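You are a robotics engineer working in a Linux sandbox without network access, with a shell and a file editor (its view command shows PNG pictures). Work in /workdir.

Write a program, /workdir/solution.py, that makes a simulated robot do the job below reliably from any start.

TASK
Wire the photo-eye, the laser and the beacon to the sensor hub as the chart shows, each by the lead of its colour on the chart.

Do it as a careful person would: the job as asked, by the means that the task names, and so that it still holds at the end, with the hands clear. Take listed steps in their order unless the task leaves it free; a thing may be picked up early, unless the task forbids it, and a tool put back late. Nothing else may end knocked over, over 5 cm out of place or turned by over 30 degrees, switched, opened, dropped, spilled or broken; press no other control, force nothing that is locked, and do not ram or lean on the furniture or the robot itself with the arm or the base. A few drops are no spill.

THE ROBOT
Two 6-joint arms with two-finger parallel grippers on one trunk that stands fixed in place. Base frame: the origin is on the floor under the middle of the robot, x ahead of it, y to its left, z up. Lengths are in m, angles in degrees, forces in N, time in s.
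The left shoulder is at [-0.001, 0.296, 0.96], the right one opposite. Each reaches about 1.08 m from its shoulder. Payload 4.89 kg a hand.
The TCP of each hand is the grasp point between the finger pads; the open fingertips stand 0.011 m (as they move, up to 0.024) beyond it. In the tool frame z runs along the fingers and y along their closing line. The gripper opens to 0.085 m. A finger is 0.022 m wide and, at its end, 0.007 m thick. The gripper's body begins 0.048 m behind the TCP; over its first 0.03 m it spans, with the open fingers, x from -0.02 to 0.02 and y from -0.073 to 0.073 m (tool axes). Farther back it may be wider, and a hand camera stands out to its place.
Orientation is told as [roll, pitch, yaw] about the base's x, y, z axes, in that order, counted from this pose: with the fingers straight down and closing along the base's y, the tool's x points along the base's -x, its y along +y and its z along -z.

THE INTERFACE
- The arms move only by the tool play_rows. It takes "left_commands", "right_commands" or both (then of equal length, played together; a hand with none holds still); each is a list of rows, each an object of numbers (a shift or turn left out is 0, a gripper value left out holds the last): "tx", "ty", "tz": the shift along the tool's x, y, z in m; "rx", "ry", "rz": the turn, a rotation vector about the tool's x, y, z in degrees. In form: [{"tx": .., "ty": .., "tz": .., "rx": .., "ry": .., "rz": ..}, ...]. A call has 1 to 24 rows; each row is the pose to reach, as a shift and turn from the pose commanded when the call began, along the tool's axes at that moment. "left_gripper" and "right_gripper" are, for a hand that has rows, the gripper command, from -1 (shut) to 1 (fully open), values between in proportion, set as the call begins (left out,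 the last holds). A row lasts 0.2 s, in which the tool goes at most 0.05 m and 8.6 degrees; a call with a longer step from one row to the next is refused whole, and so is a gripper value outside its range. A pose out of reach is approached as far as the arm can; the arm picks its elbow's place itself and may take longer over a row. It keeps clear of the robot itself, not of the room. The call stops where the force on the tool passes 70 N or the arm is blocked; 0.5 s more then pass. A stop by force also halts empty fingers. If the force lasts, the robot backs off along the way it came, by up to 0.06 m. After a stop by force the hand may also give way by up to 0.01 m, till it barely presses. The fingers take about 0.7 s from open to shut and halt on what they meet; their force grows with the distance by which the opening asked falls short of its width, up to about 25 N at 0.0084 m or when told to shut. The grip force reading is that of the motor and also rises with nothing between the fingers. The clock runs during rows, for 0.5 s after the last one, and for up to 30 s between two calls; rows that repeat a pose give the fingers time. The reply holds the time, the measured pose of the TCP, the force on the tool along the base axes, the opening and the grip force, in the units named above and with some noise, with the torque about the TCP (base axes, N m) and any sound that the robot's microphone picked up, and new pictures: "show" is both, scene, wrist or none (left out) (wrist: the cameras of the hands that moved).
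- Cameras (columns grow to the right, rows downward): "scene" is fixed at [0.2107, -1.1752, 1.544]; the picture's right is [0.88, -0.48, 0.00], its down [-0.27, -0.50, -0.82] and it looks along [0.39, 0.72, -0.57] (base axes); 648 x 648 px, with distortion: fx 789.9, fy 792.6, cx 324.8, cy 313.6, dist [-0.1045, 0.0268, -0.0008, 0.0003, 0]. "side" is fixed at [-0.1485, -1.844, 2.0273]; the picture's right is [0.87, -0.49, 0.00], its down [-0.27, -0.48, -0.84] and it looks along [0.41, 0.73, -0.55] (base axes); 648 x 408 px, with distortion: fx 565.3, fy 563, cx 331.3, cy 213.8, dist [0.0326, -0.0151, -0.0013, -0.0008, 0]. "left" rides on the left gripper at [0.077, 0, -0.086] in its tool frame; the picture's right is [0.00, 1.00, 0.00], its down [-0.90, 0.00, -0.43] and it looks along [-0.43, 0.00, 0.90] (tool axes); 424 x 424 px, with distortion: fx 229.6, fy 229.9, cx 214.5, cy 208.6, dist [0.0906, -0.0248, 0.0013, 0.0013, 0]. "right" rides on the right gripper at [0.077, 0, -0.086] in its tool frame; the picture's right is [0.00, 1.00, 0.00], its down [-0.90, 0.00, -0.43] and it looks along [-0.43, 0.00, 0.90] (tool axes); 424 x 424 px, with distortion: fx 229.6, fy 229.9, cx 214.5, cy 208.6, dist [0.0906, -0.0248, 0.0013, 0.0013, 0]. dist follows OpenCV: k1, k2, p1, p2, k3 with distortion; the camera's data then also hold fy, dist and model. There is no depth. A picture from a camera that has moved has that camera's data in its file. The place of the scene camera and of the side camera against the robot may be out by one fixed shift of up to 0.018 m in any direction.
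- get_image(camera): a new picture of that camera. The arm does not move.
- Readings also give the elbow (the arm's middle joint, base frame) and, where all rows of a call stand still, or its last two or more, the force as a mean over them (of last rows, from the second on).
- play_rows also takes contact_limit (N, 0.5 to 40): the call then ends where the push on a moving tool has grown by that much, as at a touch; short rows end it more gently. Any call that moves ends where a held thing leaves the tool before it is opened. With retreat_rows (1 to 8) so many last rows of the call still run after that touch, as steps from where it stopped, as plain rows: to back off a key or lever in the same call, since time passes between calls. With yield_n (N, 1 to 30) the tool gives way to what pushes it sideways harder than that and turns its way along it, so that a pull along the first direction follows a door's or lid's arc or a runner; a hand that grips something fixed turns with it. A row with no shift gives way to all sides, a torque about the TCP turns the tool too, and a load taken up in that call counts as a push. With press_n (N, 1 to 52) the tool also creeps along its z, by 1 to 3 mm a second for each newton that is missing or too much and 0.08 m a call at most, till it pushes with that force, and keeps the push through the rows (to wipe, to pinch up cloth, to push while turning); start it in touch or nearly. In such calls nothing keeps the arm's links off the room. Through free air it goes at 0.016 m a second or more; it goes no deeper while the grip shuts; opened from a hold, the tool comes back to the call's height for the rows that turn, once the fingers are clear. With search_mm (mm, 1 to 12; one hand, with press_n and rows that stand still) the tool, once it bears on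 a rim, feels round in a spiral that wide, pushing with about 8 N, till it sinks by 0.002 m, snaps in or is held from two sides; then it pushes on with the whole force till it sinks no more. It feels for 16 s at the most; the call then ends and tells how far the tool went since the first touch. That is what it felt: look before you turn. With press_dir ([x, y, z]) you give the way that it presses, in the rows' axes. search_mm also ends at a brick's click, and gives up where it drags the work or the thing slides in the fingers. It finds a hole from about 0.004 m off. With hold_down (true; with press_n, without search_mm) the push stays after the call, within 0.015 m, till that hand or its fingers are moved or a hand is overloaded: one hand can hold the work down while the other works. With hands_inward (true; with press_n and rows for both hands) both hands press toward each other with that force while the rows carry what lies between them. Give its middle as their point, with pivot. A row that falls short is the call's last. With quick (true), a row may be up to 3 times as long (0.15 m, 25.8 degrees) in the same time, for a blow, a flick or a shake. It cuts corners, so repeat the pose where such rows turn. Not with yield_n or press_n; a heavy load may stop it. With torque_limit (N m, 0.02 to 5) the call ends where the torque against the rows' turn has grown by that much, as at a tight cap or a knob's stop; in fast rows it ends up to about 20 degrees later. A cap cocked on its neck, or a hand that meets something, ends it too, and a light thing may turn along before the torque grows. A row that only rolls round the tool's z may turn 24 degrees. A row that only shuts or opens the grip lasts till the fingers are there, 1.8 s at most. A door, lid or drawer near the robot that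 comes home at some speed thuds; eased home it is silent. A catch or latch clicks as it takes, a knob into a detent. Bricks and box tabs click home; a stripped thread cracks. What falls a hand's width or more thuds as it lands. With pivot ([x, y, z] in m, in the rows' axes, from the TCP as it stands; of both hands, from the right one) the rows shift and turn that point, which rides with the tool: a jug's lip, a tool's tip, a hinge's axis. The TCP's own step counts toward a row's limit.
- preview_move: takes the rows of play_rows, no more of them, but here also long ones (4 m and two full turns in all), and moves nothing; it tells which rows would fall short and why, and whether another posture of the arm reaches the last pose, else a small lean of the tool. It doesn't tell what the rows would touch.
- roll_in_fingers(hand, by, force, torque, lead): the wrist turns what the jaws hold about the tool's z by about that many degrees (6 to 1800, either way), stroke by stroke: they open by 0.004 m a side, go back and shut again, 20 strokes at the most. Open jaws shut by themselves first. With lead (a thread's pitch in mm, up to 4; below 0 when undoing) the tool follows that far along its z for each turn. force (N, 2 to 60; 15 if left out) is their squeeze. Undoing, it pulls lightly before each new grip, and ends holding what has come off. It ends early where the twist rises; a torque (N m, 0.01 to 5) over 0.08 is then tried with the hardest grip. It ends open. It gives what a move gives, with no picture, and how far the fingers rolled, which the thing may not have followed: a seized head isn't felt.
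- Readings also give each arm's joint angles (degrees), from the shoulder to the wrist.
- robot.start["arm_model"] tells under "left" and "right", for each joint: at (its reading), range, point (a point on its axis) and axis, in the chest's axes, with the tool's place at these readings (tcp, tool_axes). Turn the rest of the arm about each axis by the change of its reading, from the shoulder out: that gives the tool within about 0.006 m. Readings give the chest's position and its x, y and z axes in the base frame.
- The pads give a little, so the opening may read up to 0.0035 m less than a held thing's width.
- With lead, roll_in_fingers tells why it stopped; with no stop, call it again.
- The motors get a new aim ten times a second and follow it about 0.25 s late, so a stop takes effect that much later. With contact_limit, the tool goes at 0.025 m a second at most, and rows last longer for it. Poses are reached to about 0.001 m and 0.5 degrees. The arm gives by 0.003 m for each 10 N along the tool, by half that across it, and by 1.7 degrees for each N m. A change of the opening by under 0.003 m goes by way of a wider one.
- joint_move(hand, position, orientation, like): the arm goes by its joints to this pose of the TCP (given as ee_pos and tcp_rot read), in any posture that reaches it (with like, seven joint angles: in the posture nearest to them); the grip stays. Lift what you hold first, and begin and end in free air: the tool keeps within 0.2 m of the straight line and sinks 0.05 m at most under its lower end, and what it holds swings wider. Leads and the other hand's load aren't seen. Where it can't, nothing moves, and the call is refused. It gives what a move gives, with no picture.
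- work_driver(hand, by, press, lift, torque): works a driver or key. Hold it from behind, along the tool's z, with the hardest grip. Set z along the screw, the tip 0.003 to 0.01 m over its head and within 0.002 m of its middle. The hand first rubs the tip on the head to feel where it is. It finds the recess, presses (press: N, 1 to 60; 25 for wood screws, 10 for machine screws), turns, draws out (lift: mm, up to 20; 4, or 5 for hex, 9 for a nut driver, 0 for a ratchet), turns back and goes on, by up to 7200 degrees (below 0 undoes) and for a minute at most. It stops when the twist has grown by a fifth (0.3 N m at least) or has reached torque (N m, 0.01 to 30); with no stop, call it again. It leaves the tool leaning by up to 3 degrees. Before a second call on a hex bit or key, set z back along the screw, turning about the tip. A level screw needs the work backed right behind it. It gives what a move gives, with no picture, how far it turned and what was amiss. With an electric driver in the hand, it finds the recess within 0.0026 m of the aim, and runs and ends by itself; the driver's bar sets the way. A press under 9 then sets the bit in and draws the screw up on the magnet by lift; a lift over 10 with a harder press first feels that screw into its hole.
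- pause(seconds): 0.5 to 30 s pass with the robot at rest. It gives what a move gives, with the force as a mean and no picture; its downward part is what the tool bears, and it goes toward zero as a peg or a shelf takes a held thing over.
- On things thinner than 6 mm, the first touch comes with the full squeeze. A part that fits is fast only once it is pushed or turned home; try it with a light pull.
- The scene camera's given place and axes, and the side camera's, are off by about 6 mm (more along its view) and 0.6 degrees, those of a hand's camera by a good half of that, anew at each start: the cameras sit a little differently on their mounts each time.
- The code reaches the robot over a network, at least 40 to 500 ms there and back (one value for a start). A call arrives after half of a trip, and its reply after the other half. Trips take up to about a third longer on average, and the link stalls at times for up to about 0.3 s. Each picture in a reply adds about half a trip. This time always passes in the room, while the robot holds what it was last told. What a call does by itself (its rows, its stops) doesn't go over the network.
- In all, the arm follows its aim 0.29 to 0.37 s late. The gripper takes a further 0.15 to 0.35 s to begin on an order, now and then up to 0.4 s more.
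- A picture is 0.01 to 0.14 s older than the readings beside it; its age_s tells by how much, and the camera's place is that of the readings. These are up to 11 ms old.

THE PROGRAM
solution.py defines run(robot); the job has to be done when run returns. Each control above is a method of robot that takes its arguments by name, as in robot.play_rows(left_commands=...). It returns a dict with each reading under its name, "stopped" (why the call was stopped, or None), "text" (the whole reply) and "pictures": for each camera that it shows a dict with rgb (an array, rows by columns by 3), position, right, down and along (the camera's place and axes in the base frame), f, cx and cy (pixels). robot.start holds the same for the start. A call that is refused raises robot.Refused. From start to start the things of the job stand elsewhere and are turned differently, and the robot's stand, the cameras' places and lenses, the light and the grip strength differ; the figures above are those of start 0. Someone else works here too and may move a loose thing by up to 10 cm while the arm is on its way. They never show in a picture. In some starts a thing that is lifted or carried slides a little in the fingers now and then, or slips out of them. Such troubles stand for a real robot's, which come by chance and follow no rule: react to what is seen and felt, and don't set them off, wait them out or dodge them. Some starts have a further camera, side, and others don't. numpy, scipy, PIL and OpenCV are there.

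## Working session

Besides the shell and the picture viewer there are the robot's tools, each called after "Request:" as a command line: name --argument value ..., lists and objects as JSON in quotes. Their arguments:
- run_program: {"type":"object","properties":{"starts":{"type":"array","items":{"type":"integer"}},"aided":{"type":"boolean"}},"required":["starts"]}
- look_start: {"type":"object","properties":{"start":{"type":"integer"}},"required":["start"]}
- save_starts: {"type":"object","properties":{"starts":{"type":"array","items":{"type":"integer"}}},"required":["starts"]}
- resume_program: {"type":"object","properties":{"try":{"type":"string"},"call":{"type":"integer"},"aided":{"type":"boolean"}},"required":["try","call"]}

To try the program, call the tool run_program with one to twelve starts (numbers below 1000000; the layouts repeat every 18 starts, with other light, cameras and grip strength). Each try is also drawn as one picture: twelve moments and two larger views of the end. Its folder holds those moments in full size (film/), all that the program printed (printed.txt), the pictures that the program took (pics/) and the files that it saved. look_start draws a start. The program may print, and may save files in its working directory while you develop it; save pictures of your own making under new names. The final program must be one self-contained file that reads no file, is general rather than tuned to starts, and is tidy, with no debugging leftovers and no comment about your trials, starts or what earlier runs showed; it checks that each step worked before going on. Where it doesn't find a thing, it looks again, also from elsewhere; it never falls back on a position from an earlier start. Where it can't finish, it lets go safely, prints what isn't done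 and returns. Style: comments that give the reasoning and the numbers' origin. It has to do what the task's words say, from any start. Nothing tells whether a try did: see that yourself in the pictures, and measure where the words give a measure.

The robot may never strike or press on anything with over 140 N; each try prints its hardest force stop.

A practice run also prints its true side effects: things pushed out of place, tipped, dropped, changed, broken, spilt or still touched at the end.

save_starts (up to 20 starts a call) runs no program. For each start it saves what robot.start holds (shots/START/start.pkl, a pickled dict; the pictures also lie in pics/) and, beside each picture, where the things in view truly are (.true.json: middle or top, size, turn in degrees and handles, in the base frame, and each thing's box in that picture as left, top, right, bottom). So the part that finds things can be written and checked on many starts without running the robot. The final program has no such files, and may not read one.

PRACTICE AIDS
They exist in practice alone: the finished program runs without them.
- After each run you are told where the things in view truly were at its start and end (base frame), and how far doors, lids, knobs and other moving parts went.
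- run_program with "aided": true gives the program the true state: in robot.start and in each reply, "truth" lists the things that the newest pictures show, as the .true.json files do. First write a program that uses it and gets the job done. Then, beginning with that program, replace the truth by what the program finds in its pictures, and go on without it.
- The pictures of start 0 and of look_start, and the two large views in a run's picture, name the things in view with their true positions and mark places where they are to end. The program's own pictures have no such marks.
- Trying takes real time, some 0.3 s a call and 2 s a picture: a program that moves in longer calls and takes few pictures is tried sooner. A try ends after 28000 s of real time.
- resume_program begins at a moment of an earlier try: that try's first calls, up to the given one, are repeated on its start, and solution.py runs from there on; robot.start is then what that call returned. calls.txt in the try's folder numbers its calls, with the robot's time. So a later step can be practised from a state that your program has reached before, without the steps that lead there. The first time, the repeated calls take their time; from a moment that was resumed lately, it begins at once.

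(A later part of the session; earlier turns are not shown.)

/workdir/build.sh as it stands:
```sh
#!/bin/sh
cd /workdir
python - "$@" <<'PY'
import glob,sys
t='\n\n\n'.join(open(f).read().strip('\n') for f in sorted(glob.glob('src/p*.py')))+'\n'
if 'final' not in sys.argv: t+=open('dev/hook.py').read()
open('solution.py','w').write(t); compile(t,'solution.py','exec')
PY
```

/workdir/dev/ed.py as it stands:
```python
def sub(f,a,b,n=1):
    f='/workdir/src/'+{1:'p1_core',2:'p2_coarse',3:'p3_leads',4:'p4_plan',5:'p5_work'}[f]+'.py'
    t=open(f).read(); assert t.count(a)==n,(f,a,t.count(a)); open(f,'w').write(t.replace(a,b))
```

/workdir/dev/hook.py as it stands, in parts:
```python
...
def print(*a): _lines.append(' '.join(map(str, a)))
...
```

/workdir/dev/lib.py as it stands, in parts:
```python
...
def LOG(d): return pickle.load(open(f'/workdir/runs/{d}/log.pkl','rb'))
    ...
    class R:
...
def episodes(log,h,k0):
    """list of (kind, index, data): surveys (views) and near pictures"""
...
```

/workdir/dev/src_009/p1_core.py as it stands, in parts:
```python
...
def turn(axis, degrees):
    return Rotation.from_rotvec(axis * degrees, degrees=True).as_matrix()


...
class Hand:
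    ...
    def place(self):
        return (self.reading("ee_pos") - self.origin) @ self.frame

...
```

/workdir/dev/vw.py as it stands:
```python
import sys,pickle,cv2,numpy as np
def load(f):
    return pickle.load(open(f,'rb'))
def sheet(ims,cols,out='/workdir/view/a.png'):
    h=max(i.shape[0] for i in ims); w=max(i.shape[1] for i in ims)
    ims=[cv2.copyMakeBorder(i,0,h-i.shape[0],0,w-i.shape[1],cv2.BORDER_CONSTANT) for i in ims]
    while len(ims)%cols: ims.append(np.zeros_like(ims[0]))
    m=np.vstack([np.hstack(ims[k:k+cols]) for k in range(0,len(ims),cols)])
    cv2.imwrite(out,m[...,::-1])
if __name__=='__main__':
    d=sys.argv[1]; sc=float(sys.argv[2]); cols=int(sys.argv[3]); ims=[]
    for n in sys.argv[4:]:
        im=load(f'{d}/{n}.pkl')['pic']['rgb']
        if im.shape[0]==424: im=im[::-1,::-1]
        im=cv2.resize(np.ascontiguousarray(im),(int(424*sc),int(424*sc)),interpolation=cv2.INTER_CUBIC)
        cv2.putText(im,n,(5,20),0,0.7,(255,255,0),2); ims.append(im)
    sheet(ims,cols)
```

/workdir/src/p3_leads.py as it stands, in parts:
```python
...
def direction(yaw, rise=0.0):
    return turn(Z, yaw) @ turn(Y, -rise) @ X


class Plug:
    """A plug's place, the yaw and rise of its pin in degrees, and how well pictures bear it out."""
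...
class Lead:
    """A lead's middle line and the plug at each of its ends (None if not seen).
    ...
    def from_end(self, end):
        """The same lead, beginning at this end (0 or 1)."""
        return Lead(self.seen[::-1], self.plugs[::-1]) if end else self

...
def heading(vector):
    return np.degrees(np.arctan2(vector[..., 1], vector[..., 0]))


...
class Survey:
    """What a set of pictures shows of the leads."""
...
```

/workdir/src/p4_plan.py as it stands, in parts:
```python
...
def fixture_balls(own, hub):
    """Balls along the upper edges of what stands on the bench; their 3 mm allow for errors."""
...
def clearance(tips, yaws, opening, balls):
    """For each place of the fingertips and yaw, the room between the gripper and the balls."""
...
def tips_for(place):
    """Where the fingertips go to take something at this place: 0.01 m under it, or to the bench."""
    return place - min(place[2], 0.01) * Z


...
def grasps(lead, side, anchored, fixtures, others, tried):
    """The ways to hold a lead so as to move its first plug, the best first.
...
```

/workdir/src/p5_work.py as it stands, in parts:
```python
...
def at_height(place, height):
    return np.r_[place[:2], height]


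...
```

```bash
cd /workdir && cat src/p2_coarse.py
```

```text
# ---------------------------------------------------------------- colours

# log(red / green) and log(blue / green) of each paint, less those of the bare bench in the same
# picture. Telling colours against the bench takes out the cast of the light and of the camera.
PAINTS = {"yellow": (0.04, -0.93), "green": (-0.85, -0.27), "orange": (0.54, -0.31),
          "red": (0.92, -0.02), "blue": (-0.43, 0.65), "amber": (0.48, -1.0)}
LEADS = ("yellow", "green", "orange")


def log_colour(rgb):
    # The 4 grey levels keep the grain of dark pixels from counting as colour.
    r, g, b = np.moveaxis(np.log(np.asarray(rgb, np.float32) + 4), -1, 0)
    return np.stack([r - g, b - g, g], -1)


def bench_colour(view):
    """The median colour of the nearest part of the picture, which the bench fills."""
    return np.median(log_colour(view.rgb[20:190, 120:304]).reshape(-1, 3), 0)


def paint_share(rgb, bench, paint):
    """For each pixel, the share of it (0 to 1) that this paint covers."""
    colour = log_colour(rgb) - bench
    ratio = (colour[..., 0] + 1j * colour[..., 1]) / complex(*PAINTS[paint])
    # The paints' hues lie 36 degrees or more apart; the black fingers are under a quarter as
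    # bright as the bench.
    in_hue = np.clip((26 - abs(np.angle(ratio, deg=True))) / 10, 0, 1)
    lit = np.clip((colour[..., 2] + np.maximum(colour[..., 0], 0) + 1.4) / 0.3, 0, 1)
    return (np.clip(ratio.real, 0, 1) * in_hue * lit).astype(np.float32)


# ---------------------------------------------------------------- the rail and its sockets
# From here on the work frame has x = 0 on the devices' faces with the bench at x < 0, y to the
# left from the middle of the row of devices, and z = 0 on the bench.

DEVICES = {"photo-eye": "blue", "laser": "red", "beacon": "amber"}
SOCKET_HEIGHT = 0.046   # this and the sizes below are measured in straightened close-ups
SOCKET_RING = (0.0057, 0.0088)
SOCKET_HOLE = 0.0032


def spot_devices(views):
    """Rough places of the three devices: coloured patches that stand in one level row."""
    places = np.array([view.place for view in views])
    found = {}
    for name, paint in DEVICES.items():
        rays = []
        for view in views:
            mask = paint_share(cv2.GaussianBlur(view.rgb, (0, 0), 1), bench_colour(view), paint) > 0.5
            # A patch's hull takes in the lettering; a lead, 7 pixels thick at most, is too thin.
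            hulls = [cv2.convexHull(cv2.findNonZero(np.uint8(blob))) for blob in blobs(mask, 100)]
            sums = [cv2.moments(hull) for hull in hulls if min(cv2.minAreaRect(hull)[1]) > 11]
            rays.append([view.rays(np.array([m["m10"], m["m01"]]) / m["m00"])[0] for m in sums])
        hits = [meet(places, np.array(pair)) for pair in itertools.product(*rays)]
        found[name] = [point for point, miss in hits if miss < 0.012 and 0.45 < point[0] < 1.1]
    best, least = None, 0.07
    for row in itertools.product(*found.values()):
        # The beacon's dome is 0.055 m above the middle of what shows of a box.
        points = np.array(row) - [0 * Z, 0 * Z, 0.055 * Z]
        centred = points - points.mean(0)
        along = np.linalg.svd(centred[:, :2])[2][0]
        gaps = np.diff(np.sort(centred[:, :2] @ along))
        crooked = np.ptp(centred[:, :2] @ [-along[1], along[0]]) + np.ptp(centred[:, 2])
        if crooked < least and abs(along[1]) > 0.85 and gaps.min() > 0.05 and 0.3 < gaps.sum() < 0.7:
            best, least = dict(zip(found, points)), crooked
    return best


def frame_roughly(hand, devices):
    """Sets the work frame by the devices' rough places; gives each device's y in it."""
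    points = np.array(sorted(devices.values(), key=lambda point: point[1]))
    along, centre = unit(points[-1] - points[0]), (points[0] + points[-1]) / 2
    yaw = np.degrees(np.arctan2(-along[0], along[1]))
    # What shows of a box has its middle 0.025 m behind the face and 0.045 m over the bench.
    hand.move_frame(centre - turn(Z, yaw) @ [0.025, 0, 0.045], yaw)
    return {name: (point - centre) @ along for name, point in devices.items()}


def spot_rings(view):
    """Pixels of the sockets' middles: a light ring round a dark hole, on the straightened faces."""
    pitch, half = 0.0005, 22
    corner = np.array([0, 0.4, SOCKET_HEIGHT + 0.04])
    points = sheet(corner, -Y, -Z, 1600, 160, pitch)
    face = view.sample(view.rgb.min(2).astype(np.float32), points)
    radius = np.hypot(*np.mgrid[-half:half + 1, -half:half + 1]) * pitch
    ring = (radius > SOCKET_RING[0]) & (radius < SOCKET_RING[1])
    # On the black beacon only the ring stands out, on the grey hub mostly the hole.
    score = np.max([cv2.matchTemplate(face, cv2.GaussianBlur(
        np.float32(ring - darkness * (radius < SOCKET_HOLE)), (0, 0), 1.3), cv2.TM_CCOEFF_NORMED)
        for darkness in (0.1, 0.8, 3.5)], axis=0)
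    pixels = []
    for row, column in np.argwhere((score > 0.8) & (score == ndimage.maximum_filter(score, 31))):
        near = score[max(row - 1, 0):row + 2, max(column - 1, 0):column + 2]
        point = points[row + half, column + half]
        if near.shape == (3, 3) and np.linalg.norm(point - view.place) < 0.32:
            # The tops of parabolas through the peak give its place within a pixel.
            for axis, (a, b, c) in ((-Y, near[1]), (-Z, near[:, 1])):
                point = point + axis * pitch * (a - c) / (2 * min(a - 2 * b + c, -1e-6))
            pixels.append(view.project(point))
    return np.reshape(pixels, (-1, 2))


def fit_sockets(views):
    """Fits one level row of sockets, and the camera's mounting error, to the rings seen.

    Gives the row's [x, z, slant], each socket's y, and that error; None if it does not fit.
    The views differ in yaw and pitch, so that a wrong mounting cannot pass for a moved row.
    """
    seen = [(k, pixel) for k, view in enumerate(views) for pixel in spot_rings(view)]
    if len(seen) < 10:
        return None
    owner = np.array([k for k, _ in seen])
    pixels = np.array([pixel for _, pixel in seen])
    places = np.array([views[k].place for k in owner])
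    rays = np.array([views[k].rays(pixel)[0] for k, pixel in seen])

    def on_face(x, slant):
        normal = np.array([1, -slant, 0])
        return places + rays * ((x - places @ normal) / (rays @ normal))[:, None]

    def agreement(face):
        hits = on_face(*face)
        return np.exp(-((hits[:, None] - hits) ** 2).sum(-1) / 0.006 ** 2).sum()

    x, slant = max(itertools.product(np.arange(-0.036, 0.037, 0.002), np.arange(-0.1, 0.101, 0.01)),
                   key=agreement)
    hits = on_face(x, slant)
    level = np.flatnonzero(abs(hits[:, 2] - np.median(hits[:, 2])) < 0.008)
    order = level[np.argsort(hits[level, 1])]
    groups = np.split(order, np.flatnonzero(np.diff(hits[order, 1]) > 0.012) + 1)
    groups = [group for group in groups if len(group) > 1]
    if not groups:
        return None

    def misfit(values):
        (x, z, slant), error, ys = values[:3], values[3:9], values[9:]
        fixed = [view.remounted(error) for view in views]
        misses = [fixed[owner[k]].project(np.array([x + slant * y, y, z])) - pixels[k]
                  for y, group in zip(ys, groups) for k in group]
        # A ring is found to about 0.25 pixels; the mounting is stated to 3 mm and 0.3 degrees.
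        return np.r_[np.ravel(misses) / 0.25, error[:3] / 0.003, error[3:] / 0.006]

    start = np.r_[x, np.median(hits[:, 2]), slant, np.zeros(6), [hits[g, 1].mean() for g in groups]]
    fit = least_squares(misfit, start, loss="soft_l1", f_scale=2, x_scale=0.001)
    return (fit.x[:3], fit.x[9:], fit.x[3:9]) if np.median(abs(fit.fun)) < 2 else None


def letter_picture(ink):
    """A letter cut to its box and brought to one size and contrast, to be compared by a dot product."""
    rows, columns = np.nonzero(ink > 0.5)
    cut = np.pad(ink, 3)[rows.min() + 1:rows.max() + 6, columns.min() + 1:columns.max() + 6]
    cut = cv2.GaussianBlur(cv2.resize(np.float32(cut), (32, 32), interpolation=cv2.INTER_AREA), (0, 0), 1)
    return unit((cut - cut.mean()).ravel())


def hub_letter(views, y):
    """The letter printed 0.02 m above the hub's socket at y, in the view that faces it best."""
    centre = np.array([0, y, SOCKET_HEIGHT + 0.0205])
    view = max(views, key=lambda view: unit(centre - view.place)[0])
    face = view.sample(view.rgb[..., 1], sheet(centre + [0, 0.013, 0.0105], -Y, -Z, 78, 63, 1 / 3000))
    paper, ink = np.percentile(face, (25, 96))
    return letter_picture((face - paper) / max(ink - paper, 1))


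def find_sockets(hand):
    """Sets the work frame and the camera's mounting. Gives the devices' sockets by name, and the
    hub's as a list of (y, letter); a socket is told by its y."""
    base = hand.origin, hand.frame
    for x, y, down in ((0.42, -0.27, 28), (0.36, -0.27, 34), (0.36, -0.5, 28), (0.36, -0.05, 28),
                       (0.48, -0.27, 20), (0.40, -0.30, 24)):
        hand.origin, hand.frame = base
        devices = spot_devices([hand.look_from((x, y + side, 1.12), down) for side in (-0.08, 0.08)])
        if not devices:
            continue
        rough = frame_roughly(hand, devices)
        end = max(rough.values())
        views = [hand.look_from((x, along * end, z), down, yaw) for x, along, z, down, yaw in (
            (-0.19, 0.7, 0.14, 14, 0), (-0.16, 0.4, 0.20, 38, 30), (-0.19, 0.0, 0.14, 14, 0),
            (-0.14, -0.16, 0.21, 52, 0), (-0.16, 0.4, 0.20, 36, -35), (-0.16, -0.5, 0.20, 38, -30),
            (-0.19, -0.65, 0.14, 14, 0))]
        # The second pass sees the rings at their true size, on the face that the first one found.
        for _ in range(2):
            fit = fit_sockets(views)
            if fit is None:
                break
            (x, z, slant), ys, error = fit
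            origin, yaw = np.array([x, 0, z - SOCKET_HEIGHT]), -np.degrees(np.arctan(slant))
            hand.move_frame(origin, yaw)
            hand.camera_error = hand.camera_error + error
            views = [View(view.rgb, view.lens, view.dist, (view.place - origin) @ turn(Z, yaw),
                          view.axes @ turn(Z, yaw)).remounted(error) for view in views]
        else:
            own = {name: ys[np.argmin(abs(ys - y))] for name, y in rough.items()}
            hub = [(y, hub_letter(views, y)) for y in ys if y not in own.values()]
            if len(hub) > len(own) and all(abs(own[name] - rough[name]) < 0.035 for name in own):
                return own, hub
        hand.move(hand.place + [-0.08, 0, 0.15])
    raise GiveUp("the devices and their sockets were not found")


# ---------------------------------------------------------------- the chart

def chart_rows(view, bench, hub):
    """What this view shows of the chart: {device: (the lead's colour, the hub socket's y)}.

    A row is a label in the device's colour, a bar in the lead's colour and a grey label whose
    last letter is compared with the letters on the hub.
    """
    # The chart leans back by about 25 degrees; straightened, a pixel is about 0.6 mm of it.
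    down = turn(Y, 25) @ -Z
    page = view.sample(view.rgb, sheet(np.array([0.22, 0.36, 0.38]), -Y, down, 1200, 600, 0.0006))
    # White paper differs from the bench by these logs, as everything colourless does.
    paper = bench + [-0.14, 0.2, 0]
    rows = {}
    for colour in LEADS:
        mask = (paint_share(page, bench, colour) > 0.45).astype(np.uint8)
        for bar in blobs(cv2.morphologyEx(mask, cv2.MORPH_OPEN, np.ones((3, 25))), 900):
            ys, xs = np.nonzero(bar)
            length = np.ptp(xs)
            line = np.poly1d(np.polyfit(xs, ys, 1))
            if not 150 < length < 450 or np.std(ys - line(xs)) > 0.03 * length:
                continue

            def beside(first, last):
                """The strip along the bar's line between these parts of its length."""
                x, y = np.meshgrid(np.arange(first * length, last * length) + xs.min(),
                                   np.arange(-0.1 * length, 0.1 * length))
                return cv2.remap(page, np.float32(x), np.float32(y + line(x)), cv2.INTER_LINEAR)

            label = log_colour(beside(-0.4, -0.06)).reshape(-1, 3)
            label = np.median(label[label[:, 2] <= np.median(label[:, 2])], 0) - paper
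            device = "laser" if label[0] > 0.5 else "photo-eye" if label[1] > 0.27 else "beacon"
            text = beside(1.03, 1.57)[..., 1].astype(float)
            dark, light = np.percentile(text, (3, 70))
            ink = (light - text) / max(light - dark, 1)
            inked = np.flatnonzero((ink > 0.5).sum(0) > 1)
            # The words are parted by the widest gap; the letter is about as wide as the strip's half.
            gaps = np.diff(inked)
            if len(gaps) == 0 or inked[-1] > text.shape[1] - 3:
                continue
            first = inked[np.argmax(gaps) + 1]
            if not 0.3 < (inked[-1] - first) / text.shape[0] < 0.8:
                continue
            letter = letter_picture(ink[:, max(first - 2, 0):inked[-1] + 3])
            likeness = sorted(((letter @ picture, y) for y, picture in hub), reverse=True)
            if likeness[0][0] > 0.7 and likeness[0][0] > likeness[1][0] + 0.08:
                rows[device] = colour, likeness[0][1]
    return rows


def read_chart(hand, hub):
    """The wiring that the chart asks for: {device: (the lead's colour, the hub socket's y)}."""
    bench = bench_colour(hand.look_from((-0.2, 0, 0.3), 60))
    rows = {}
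    for x, y, z in ((-0.17, 0, 0.31), (-0.15, -0.06, 0.27), (-0.2, 0.1, 0.31), (-0.2, -0.12, 0.31),
                    (-0.26, 0, 0.34)):
        rows.update(chart_rows(hand.look_from((x, y, z), 2), bench, hub))
        if all(len(set(column)) == len(DEVICES) for column in list(zip(*rows.values())) or [()]):
            return {device: rows[device] for device in DEVICES}
    raise GiveUp("the chart could not be read")
```

```bash
cd /workdir && cat src/p3_leads.py; cat dev/hook.py; cat dev/t10.py; cat dev/ed.py
```

```text
# ---------------------------------------------------------------- the leads
# A plug is told by the middle of its coloured body, where the fingers take it. Along its axis
# from there lie the boot's end, the body, the metal collar's front and the pin's tip.

BOOT_END, BODY_HALF, COLLAR_END, PIN_END = -0.021, 0.0115, 0.0225, 0.0315
PLUG_RADIUS, BOOT_RADIUS, CABLE_RADIUS = 0.0075, 0.004, 0.0026
HOME_X = -0.0215        # of a plug that is pushed home; its collar sinks 1 mm into the ring
LEAD_LENGTH = 0.465     # of its coloured part, from collar to collar
LEAST_MATCH = 0.65      # a plug's outline has 0.7 to 0.9 in common with it, 0.6 with bare cable

# The map of the bench: cells of 2 mm, in layers of 3 mm up to above the devices' tops.
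CELL = 0.002
MAP = sheet(np.array([-0.36, -0.86, 0]), Y, X, 630, 181, CELL)
LAYERS = np.arange(0.003, 0.1, 0.003)


def direction(yaw, rise=0.0):
    return turn(Z, yaw) @ turn(Y, -rise) @ X


class Plug:
    """A plug's place, the yaw and rise of its pin in degrees, and how well pictures bear it out."""

    def __init__(self, place, yaw, rise=0.0, match=0.0):
        self.place, self.yaw, self.rise, self.match = place, (yaw + 180) % 360 - 180, rise, match
        self.axis = direction(yaw, rise)

    def balls(self):
        """Rows of [x, y, z, radius] that fill the plug."""
        return np.array([np.r_[self.place + along * self.axis, radius] for along, radius in (
            (-0.016, BOOT_RADIUS), (-0.007, PLUG_RADIUS), (0, PLUG_RADIUS), (0.008, PLUG_RADIUS),
            (0.016, PLUG_RADIUS), (0.028, CABLE_RADIUS))])


def paint_seen(eye, rays, place, axis):
    """For each ray from the eye, how much of it (0 to 1) ends on a plug's coloured part."""
    offset = eye - place
    across, offset_across = rays - np.outer(rays @ axis, axis), offset - (offset @ axis) * axis
    steep = np.maximum((across ** 2).sum(1), 1e-4)
    reach = -(across @ offset_across) / steep
    miss = np.linalg.norm(offset_across + reach[:, None] * across, axis=1)
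    # Edges are soft over about two pixels, as the lens makes them.
    soft = 0.0025 * np.linalg.norm(offset)

    def inside(margin):
        return 0.5 + 0.5 * np.tanh(margin / (2 * soft))

    def rod(radius, rear, front):
        """A round rod that is hidden from its front end on, where a thicker part begins."""
        depth = np.sqrt(np.maximum(radius ** 2 - miss ** 2, 1e-8) / steep)
        enter, leave = (offset @ axis + (reach + side * depth) * (rays @ axis) for side in (-1, 1))
        return (inside(radius - miss) * inside((np.maximum(enter, leave) - rear) * np.sqrt(steep))
                * inside((front - enter) * np.sqrt(steep)))

    return np.max([rod(PLUG_RADIUS, -BODY_HALF, BODY_HALF), rod(BOOT_RADIUS, BOOT_END, 0),
                   rod(CABLE_RADIUS, BOOT_END - 0.02, 0)], axis=0)


def plug_misfit(views, shares, guess):
    """A function of a plug's place and axis: its painted outline less the paint near the guess."""
    patches = []
    for view, share in zip(views, shares):
        rear, front = view.project(guess.place + np.outer([BOOT_END, BODY_HALF], guess.axis))
        width = int(2 * view.lens[0, 0] * 0.015 / np.linalg.norm(guess.place - view.place))
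        near = cv2.line(np.zeros(share.shape, np.uint8), np.int32(rear), np.int32(front), 1, width)
        rows, columns = np.nonzero(near & np.isfinite(share))
        if len(rows) > 0.7 * width ** 2 + 0.7 * width * np.linalg.norm(front - rear):
            # Gloss and shade leave as little as 0.75 of the paint's share on a plug.
            patches.append((view.place, view.rays(np.c_[columns, rows]),
                            np.minimum(share[rows, columns] / 0.75, 1)))
    return lambda place, axis: [(paint_seen(eye, rays, place, axis), seen) for eye, rays, seen in patches]


def overlap(pairs):
    """How well outlines and paint agree: their common part over their union."""
    return (sum(np.minimum(*pair).sum() for pair in pairs)
            / max(sum(np.maximum(*pair).sum() for pair in pairs), 1))


def fit_plug(views, shares, guess):
    """The plug near the guess whose outline best matches the paint in the views."""
    # The plug is level and as high as was guessed, as far as the views leave that open; one view
    # leaves it open altogether.
    firmness = 1 if len(views) > 1 else 100
    for _ in range(2):
        compare = plug_misfit(views, shares, guess)

        def misfit(values):
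            place, (yaw, rise) = values[:3] / 1000, values[3:]
            pairs = compare(place, direction(yaw, rise))
            strayed = firmness * np.array([rise / 15, (place[2] - guess.place[2]) / 0.005])
            return np.concatenate([model - seen for model, seen in pairs] + [strayed])

        values = least_squares(misfit, np.r_[guess.place * 1000, guess.yaw, guess.rise],
                               x_scale=[1, 1, 1, 4, 4], xtol=1e-4, max_nfev=25).x
        place, (yaw, rise) = values[:3] / 1000, values[3:]
        pairs = compare(place, direction(yaw, rise))
        guess = Plug(place, yaw, rise, overlap(pairs) if len(pairs) >= min(len(views), 2) else 0)
    return guess


class Lead:
    """A lead's middle line and the plug at each of its ends (None if not seen).

    What the seen line lacks of a lead's length is taken to run straight on from its bare ends.
    """

    def __init__(self, seen, plugs):
        self.seen, self.plugs = seen, plugs
        lacking = LEAD_LENGTH - arc_lengths(seen)[-1]
        self.whole = all(plugs) and abs(lacking) < 0.05
        self.unseen = [0 if plug else max(lacking, 0) / plugs.count(None) for plug in plugs]
        before, after = (part[0] + np.outer(np.arange(CELL, length, CELL),
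                                            direction(heading(part[0] - part[18])))
                         for part, length in zip((seen, seen[::-1]), self.unseen))
        self.line = np.vstack([before[::-1], seen, after])
        self.arc = arc_lengths(self.line)

    def from_end(self, end):
        """The same lead, beginning at this end (0 or 1)."""
        return Lead(self.seen[::-1], self.plugs[::-1]) if end else self

    def balls(self):
        return np.vstack([np.c_[self.line, np.full(len(self.line), CABLE_RADIUS)]]
                         + [plug.balls() for plug in self.plugs if plug])


def paint_volumes(views, shares):
    """For each lead, and each layer and cell of the map, how well all views show its paint there."""
    volume = np.zeros((len(LAYERS), *MAP.shape[:2], len(LEADS)), np.float32)
    stacks = [np.stack(per_view, -1) for per_view in zip(*shares.values())]
    back = np.float32([view.place[0] for view in views])[:, None, None]
    for k, height in enumerate(LAYERS):
        seen = np.array([view.sample(stack, MAP + height * Z, np.nan)
                         for view, stack in zip(views, stacks)])
        sees = np.isfinite(seen[..., 0])
        # A geometric mean over a floor: one view without the paint weakens a cell, as it may
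        # be hidden there, and does not rule it out.
        mean = np.exp(np.nansum(np.log(seen + 0.06), 0) / np.maximum(sees.sum(0), 1)[..., None]) - 0.06
        # Only views from nearer and farther tell the height of a cable that runs along the rail.
        baseline = np.where(sees, back, -9).max(0) - np.where(sees, back, 9).min(0)
        volume[k] = mean * (baseline >= (0 if height < PLUG_RADIUS else 0.1))[..., None]
    return dict(zip(LEADS, np.moveaxis(volume, -1, 0)))


def longest_streak(points, score):
    """The longest line that the points and their scores bear out, bridging gaps at crossings."""
    first, second = cKDTree(points).query_pairs(0.05, output_type="ndarray").T
    step = np.linalg.norm(points[first] - points[second], axis=1)
    # A metre costs about 3 along a clear cable and 40 across a gap, and is worth 15.
    cost = 1 / (0.025 + score ** 2)
    cost = step * (cost[first] + cost[second]) / 2 + 35 * np.maximum(step - 2 * CELL, 0)
    graph = coo_matrix((cost, (first, second)), (len(points),) * 2)
    best, most = [], 0
    for end in np.unique(connected_components(graph, False)[1], return_index=True)[1]:
        # From any point of a patch the farthest is one end, and from that the other.
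        for _ in range(2):
            start = end
            spent, before = dijkstra(graph, False, start, return_predecessors=True)
            length = np.zeros(len(points))
            for k in np.argsort(spent)[1:np.isfinite(spent).sum()]:
                length[k] = length[before[k]] + np.linalg.norm(points[k, :2] - points[before[k], :2])
            gain = 15 * length - spent
            end = np.argmax(gain)
        if gain[end] > most:
            best, most = [end], gain[end]
            while best[-1] != start:
                best.append(before[best[-1]])
    return points[best]


def arc_lengths(line):
    return np.r_[0, np.cumsum(np.linalg.norm(np.diff(line, axis=0), axis=1))]


def points_along(line, arcs):
    return np.stack([np.interp(arcs, arc_lengths(line), column) for column in line.T], -1)


def heading(vector):
    return np.degrees(np.arctan2(vector[..., 1], vector[..., 0]))


def trace_lead(views, shares, volume):
    """The lead whose paint the volume holds, or None if too little of it shows."""
    # Smoothing makes a cable's middle the best; of two heights that fit alike the lower is right.
    score = ndimage.gaussian_filter(volume, 0.7, mode="nearest") * np.float32(1 - 2 * LAYERS)[:, None, None]
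    ridge = (score > 0.2) & ((score == ndimage.maximum_filter(score, (5, 3, 1)))
                             | (score == ndimage.maximum_filter(score, (5, 1, 3))))
    layers, rows, columns = np.nonzero(ridge)
    if len(layers) < 30:
        return None
    line = longest_streak(MAP[rows, columns] + np.outer(LAYERS[layers], Z), score[ridge])
    if len(line) < 30:
        return None
    line = ndimage.gaussian_filter1d(line, 2, 0, mode="nearest")
    line[:, 2] = ndimage.median_filter(line[:, 2], 15, mode="mirror")
    line = points_along(line, np.arange(0, arc_lengths(line)[-1], CELL))
    plugs = []
    for part in (line, line[::-1]):
        # The line ends at the collar: 6 cells on is the body's middle, 18 cells on the cable.
        place = np.r_[part[6, :2], max(part[6, 2], PLUG_RADIUS)]
        plug = fit_plug(views, shares, Plug(place, heading(part[5] - part[18])))
        plugs.append(plug if plug.match > LEAST_MATCH else None)
    return Lead(line, plugs)


def open_hand_shares(view, colour):
    """A lead's paint in a picture taken with the hand open; not a number where fingers may be."""
    share = paint_share(view.rgb, bench_colour(view), colour)
    share[CLEAR_ROWS:] = np.nan
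    return share


class Survey:
    """What a set of pictures shows of the leads."""

    def __init__(self, views):
        self.views = views
        self.shares = {colour: [open_hand_shares(view, colour) for view in views] for colour in LEADS}
        volumes = paint_volumes(views, self.shares)
        self.leads = {colour: trace_lead(views, self.shares[colour], volumes[colour]) for colour in LEADS}

    def plug_in(self, colour, y):
        """The plug of this colour whose pin is in the socket at y, or None."""
        home = Plug(np.array([HOME_X, y, SOCKET_HEIGHT]), 0)
        if overlap(plug_misfit(self.views, self.shares[colour], home)(home.place, X)) < 0.2:
            return None
        plug = fit_plug(self.views, self.shares[colour], home)
        off = abs(plug.place - home.place)
        in_line = off[0] < PIN_END - COLLAR_END and off[1:].max() < 0.005 and plug.axis[0] > 0.95
        return plug if in_line and plug.match > LEAST_MATCH else None

    def balls(self, but):
        """All leads but the one of this colour."""
        return np.vstack([np.zeros((0, 4))] + [lead.balls() for colour, lead in self.leads.items()
                                               if lead and colour != but])




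# ==== development recorder (not part of the final program)
import pickle as _pk, builtins as _b
_run = run; _lines = []
def print(*a): _lines.append(' '.join(map(str, a)))
class _Rec:
    def __init__(s, r): s._r = r; s.start = r.start; s.Refused = r.Refused; s.log = [('start', {}, r.start)]
    def __getattr__(s, n):
        f = getattr(s._r, n)
        def g(**k):
            o = f(**k); s.log.append((n, k, o)); return o
        return g
def run(robot):
    r = _Rec(robot)
    try: _run(r)
    finally:
        _pk.dump(r.log, open('log.pkl', 'wb')); open('full.txt', 'w').write('\n'.join(_lines) + '\n')
        _b.print(*[l.split()[0][:2] + l.split()[2][0] if l.split()[0] in ('Moving', 'Plugging', 'Pushing') else '[' + l[:42] + ']' for l in _lines if l[0].isupper()])
from lib import *
import os
d='009_start202'; log=LOG(d)
class H: pass
h=H(); h.origin,h.frame,h.camera_error,own,hub,k0=pickle.load(open(f'/workdir/runs/{d}/ctx.pkl','rb'))
if not os.path.exists('rest.pkl'):
    S=Survey([e[1] for e in episodes(log,h,k0) if e[0]=='survey'][0]); pickle.dump(S.leads['orange'].seen,open('rest.pkl','wb'))
L=pickle.load(open('rest.pkl','rb')); c=(L[0]+L[-1])/2*[1,1,0]; L=L-c
print('wave',L[:,0].min().round(3),L[:,0].max().round(3))
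F=fixture_balls(own,hub); rng=np.random.default_rng(0)
for x in (-0.018,-0.021,-0.024,-0.027,-0.03,-0.035,-0.04,-0.05):
    n=bad=0
    for _ in range(60):
        l=(L*[rng.choice([1,1,-1]),1,1])@turn(Z,rng.uniform(-3,3)).T+[x,rng.uniform(-0.12,0.02),0]; l[:,2]=0.003
        if l[:,0].max()>-0.0076: continue
        if l[0,1]>l[-1,1]: l=l[::-1]
        P=[Plug(np.r_[p[6,:2],0.0075],heading(p[5]-p[18])) for p in (l,l[::-1])]
        n+=1; bad+=not grasps(Lead(l,P),-1,False,F,np.zeros((0,4)),[])
    print(x,n,bad)
im=np.zeros((1300,800,3),np.uint8); k=0
def px(p,k): return (int((0.35-p[1])*1000),int((0.02-p[0])*1000)+100*k)
while k<12:
    x=rng.uniform(-0.036,-0.023)
    l=(L*[rng.choice([1,1,-1]),1,1])@turn(Z,rng.uniform(-3,3)).T+[x,rng.uniform(-0.12,0.02),0]; l[:,2]=0.003
    if l[:,0].max()>-0.0076: continue
    if l[0,1]>l[-1,1]: l=l[::-1]
    P=[Plug(np.r_[p[6,:2],0.0075],heading(p[5]-p[18])) for p in (l,l[::-1])]
    if grasps(Lead(l,P),-1,False,F,np.zeros((0,4)),[]): continue
    for b in F:
        if b[0]<0.02: cv2.circle(im,px(b,k),2,(255,255,255) if b[2]>0.05 else (100,100,100),-1)
    for p in l: cv2.circle(im,px(p,k),2,(255,128,0),-1)
    for p in P: cv2.circle(im,px(p.place,k),7,(255,128,0),-1)
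    k+=1
vsheet([im[:600],im[600:1200]],2)
def sub(f,a,b,n=1):
    f='/workdir/src/'+{1:'p1_core',2:'p2_coarse',3:'p3_leads',4:'p4_plan',5:'p5_work'}[f]+'.py'
    t=open(f).read(); assert t.count(a)==n,(f,a,t.count(a)); open(f,'w').write(t.replace(a,b))
```

```bash
cd /workdir/dev && cat > t11.py <<'EOF'
from lib import *
import os
d='009_start202'; log=LOG(d)
class H: pass
h=H(); h.origin,h.frame,h.camera_error,own,hub,k0=pickle.load(open(f'/workdir/runs/{d}/ctx.pkl','rb'))
if not os.path.exists('rest2.pkl'):
    S=Survey([e[1] for e in episodes(log,h,k0) if e[0]=='survey'][0]); l=S.leads['orange']
    pickle.dump((l.seen,[(p.place,p.yaw) for p in l.plugs]),open('rest2.pkl','wb'))
L,PP=pickle.load(open('rest2.pkl','rb')); c=(L[0]+L[-1])/2*[1,1,0]; L=L-c; PP=[(p-c,y) for p,y in PP]
print('wave',L[:,0].min().round(3),L[:,0].max().round(3),[(p.round(3),round(y)) for p,y in PP])
F=fixture_balls(own,hub); rng=np.random.default_rng(0)
for x in (-0.021,-0.024,-0.027,-0.03,-0.035,-0.04):
    n=bad=0; costs=[]
    for _ in range(60):
        m=np.array([rng.choice([1,1,-1]),1,1]); R=turn(Z,rng.uniform(-3,3)); t=[x,rng.uniform(-0.12,0.02),0]
        l=(L*m)@R.T+t; l[:,2]=0.003
        P=[Plug(at_height((p*m)@R.T+t,0.0075),heading((direction(y)*m)@R.T)) for p,y in PP]
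        if l[:,0].max()>-0.0076 or max(p.place[0] for p in P)>-0.0125: continue
        lead=Lead(l,P).from_end(int(l[0,1]>l[-1,1]))
        g=grasps(lead,-1,False,F,np.zeros((0,4)),[])
        n+=1; bad+=not g
    print(x,n,bad)
EOF
cd /workdir && ./build.sh && cd dev && python t11.py
```

```text
wave -0.011 0.015 [(array([0.002, 0.219, 0.007]), 91), (array([ 0.006, -0.216,  0.008]), -88)]
-0.021 16 7
-0.024 44 11
-0.027 59 12
-0.03 60 0
-0.035 60 0
-0.04 60 2
```

```bash
cd /workdir/dev && python - <<'EOF'
from ed import sub
sub(4,'''    # Between a lead and the plate the fingers may need to do with 3 mm less air on each side.
    for (arc, place, way, width), tight in itertools.product(spots, (0, 0.006)):
        opening = width - tight
        hard, soft, raised = (clearance(tips_for(place), heading(way), opening, balls)[0]
                              for balls in (fixtures, others, others[others[:, 2] > 0.005]))
        if hard < 0.001 or abs(way[2]) > 0.5:
            continue
        cost = arc + 4 * place[2] + 12 * tight
''','''    # Close to the rail the fingers may need to do with 3 mm less air on each side: by a smaller
    # opening, or by standing askew so that the gripper's body passes between two devices.
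    for (arc, place, way, width), (tight, skew) in itertools.product(
            spots, ((0, 0), (0.006, 0), (0, 6), (0, -6), (0, 12), (0, -12))):
        yaw, opening = heading(way) + skew, width - tight
        hard, soft, raised = (clearance(tips_for(place), yaw, opening, balls)[0]
                              for balls in (fixtures, others, others[others[:, 2] > 0.005]))
        if hard < 0.001 or abs(way[2]) > 0.5:
            continue
        cost = arc + 4 * place[2] + 12 * tight + 0.008 * abs(skew)
''')
sub(4,"spin = (side * 90 - heading(way) + 180) % 360 - 180","spin = (side * 90 - yaw + 180) % 360 - 180")
EOF
cd /workdir && ./build.sh && cd dev && time python t11.py
```

```text
wave -0.011 0.015 [(array([0.002, 0.219, 0.007]), 91), (array([ 0.006, -0.216,  0.008]), -88)]
-0.021 16 3
-0.024 44 0
-0.027 59 2
-0.03 60 0
-0.035 60 0
-0.04 60 0
real	0m33.748s
user	0m33.834s
sys	0m0.095s
```

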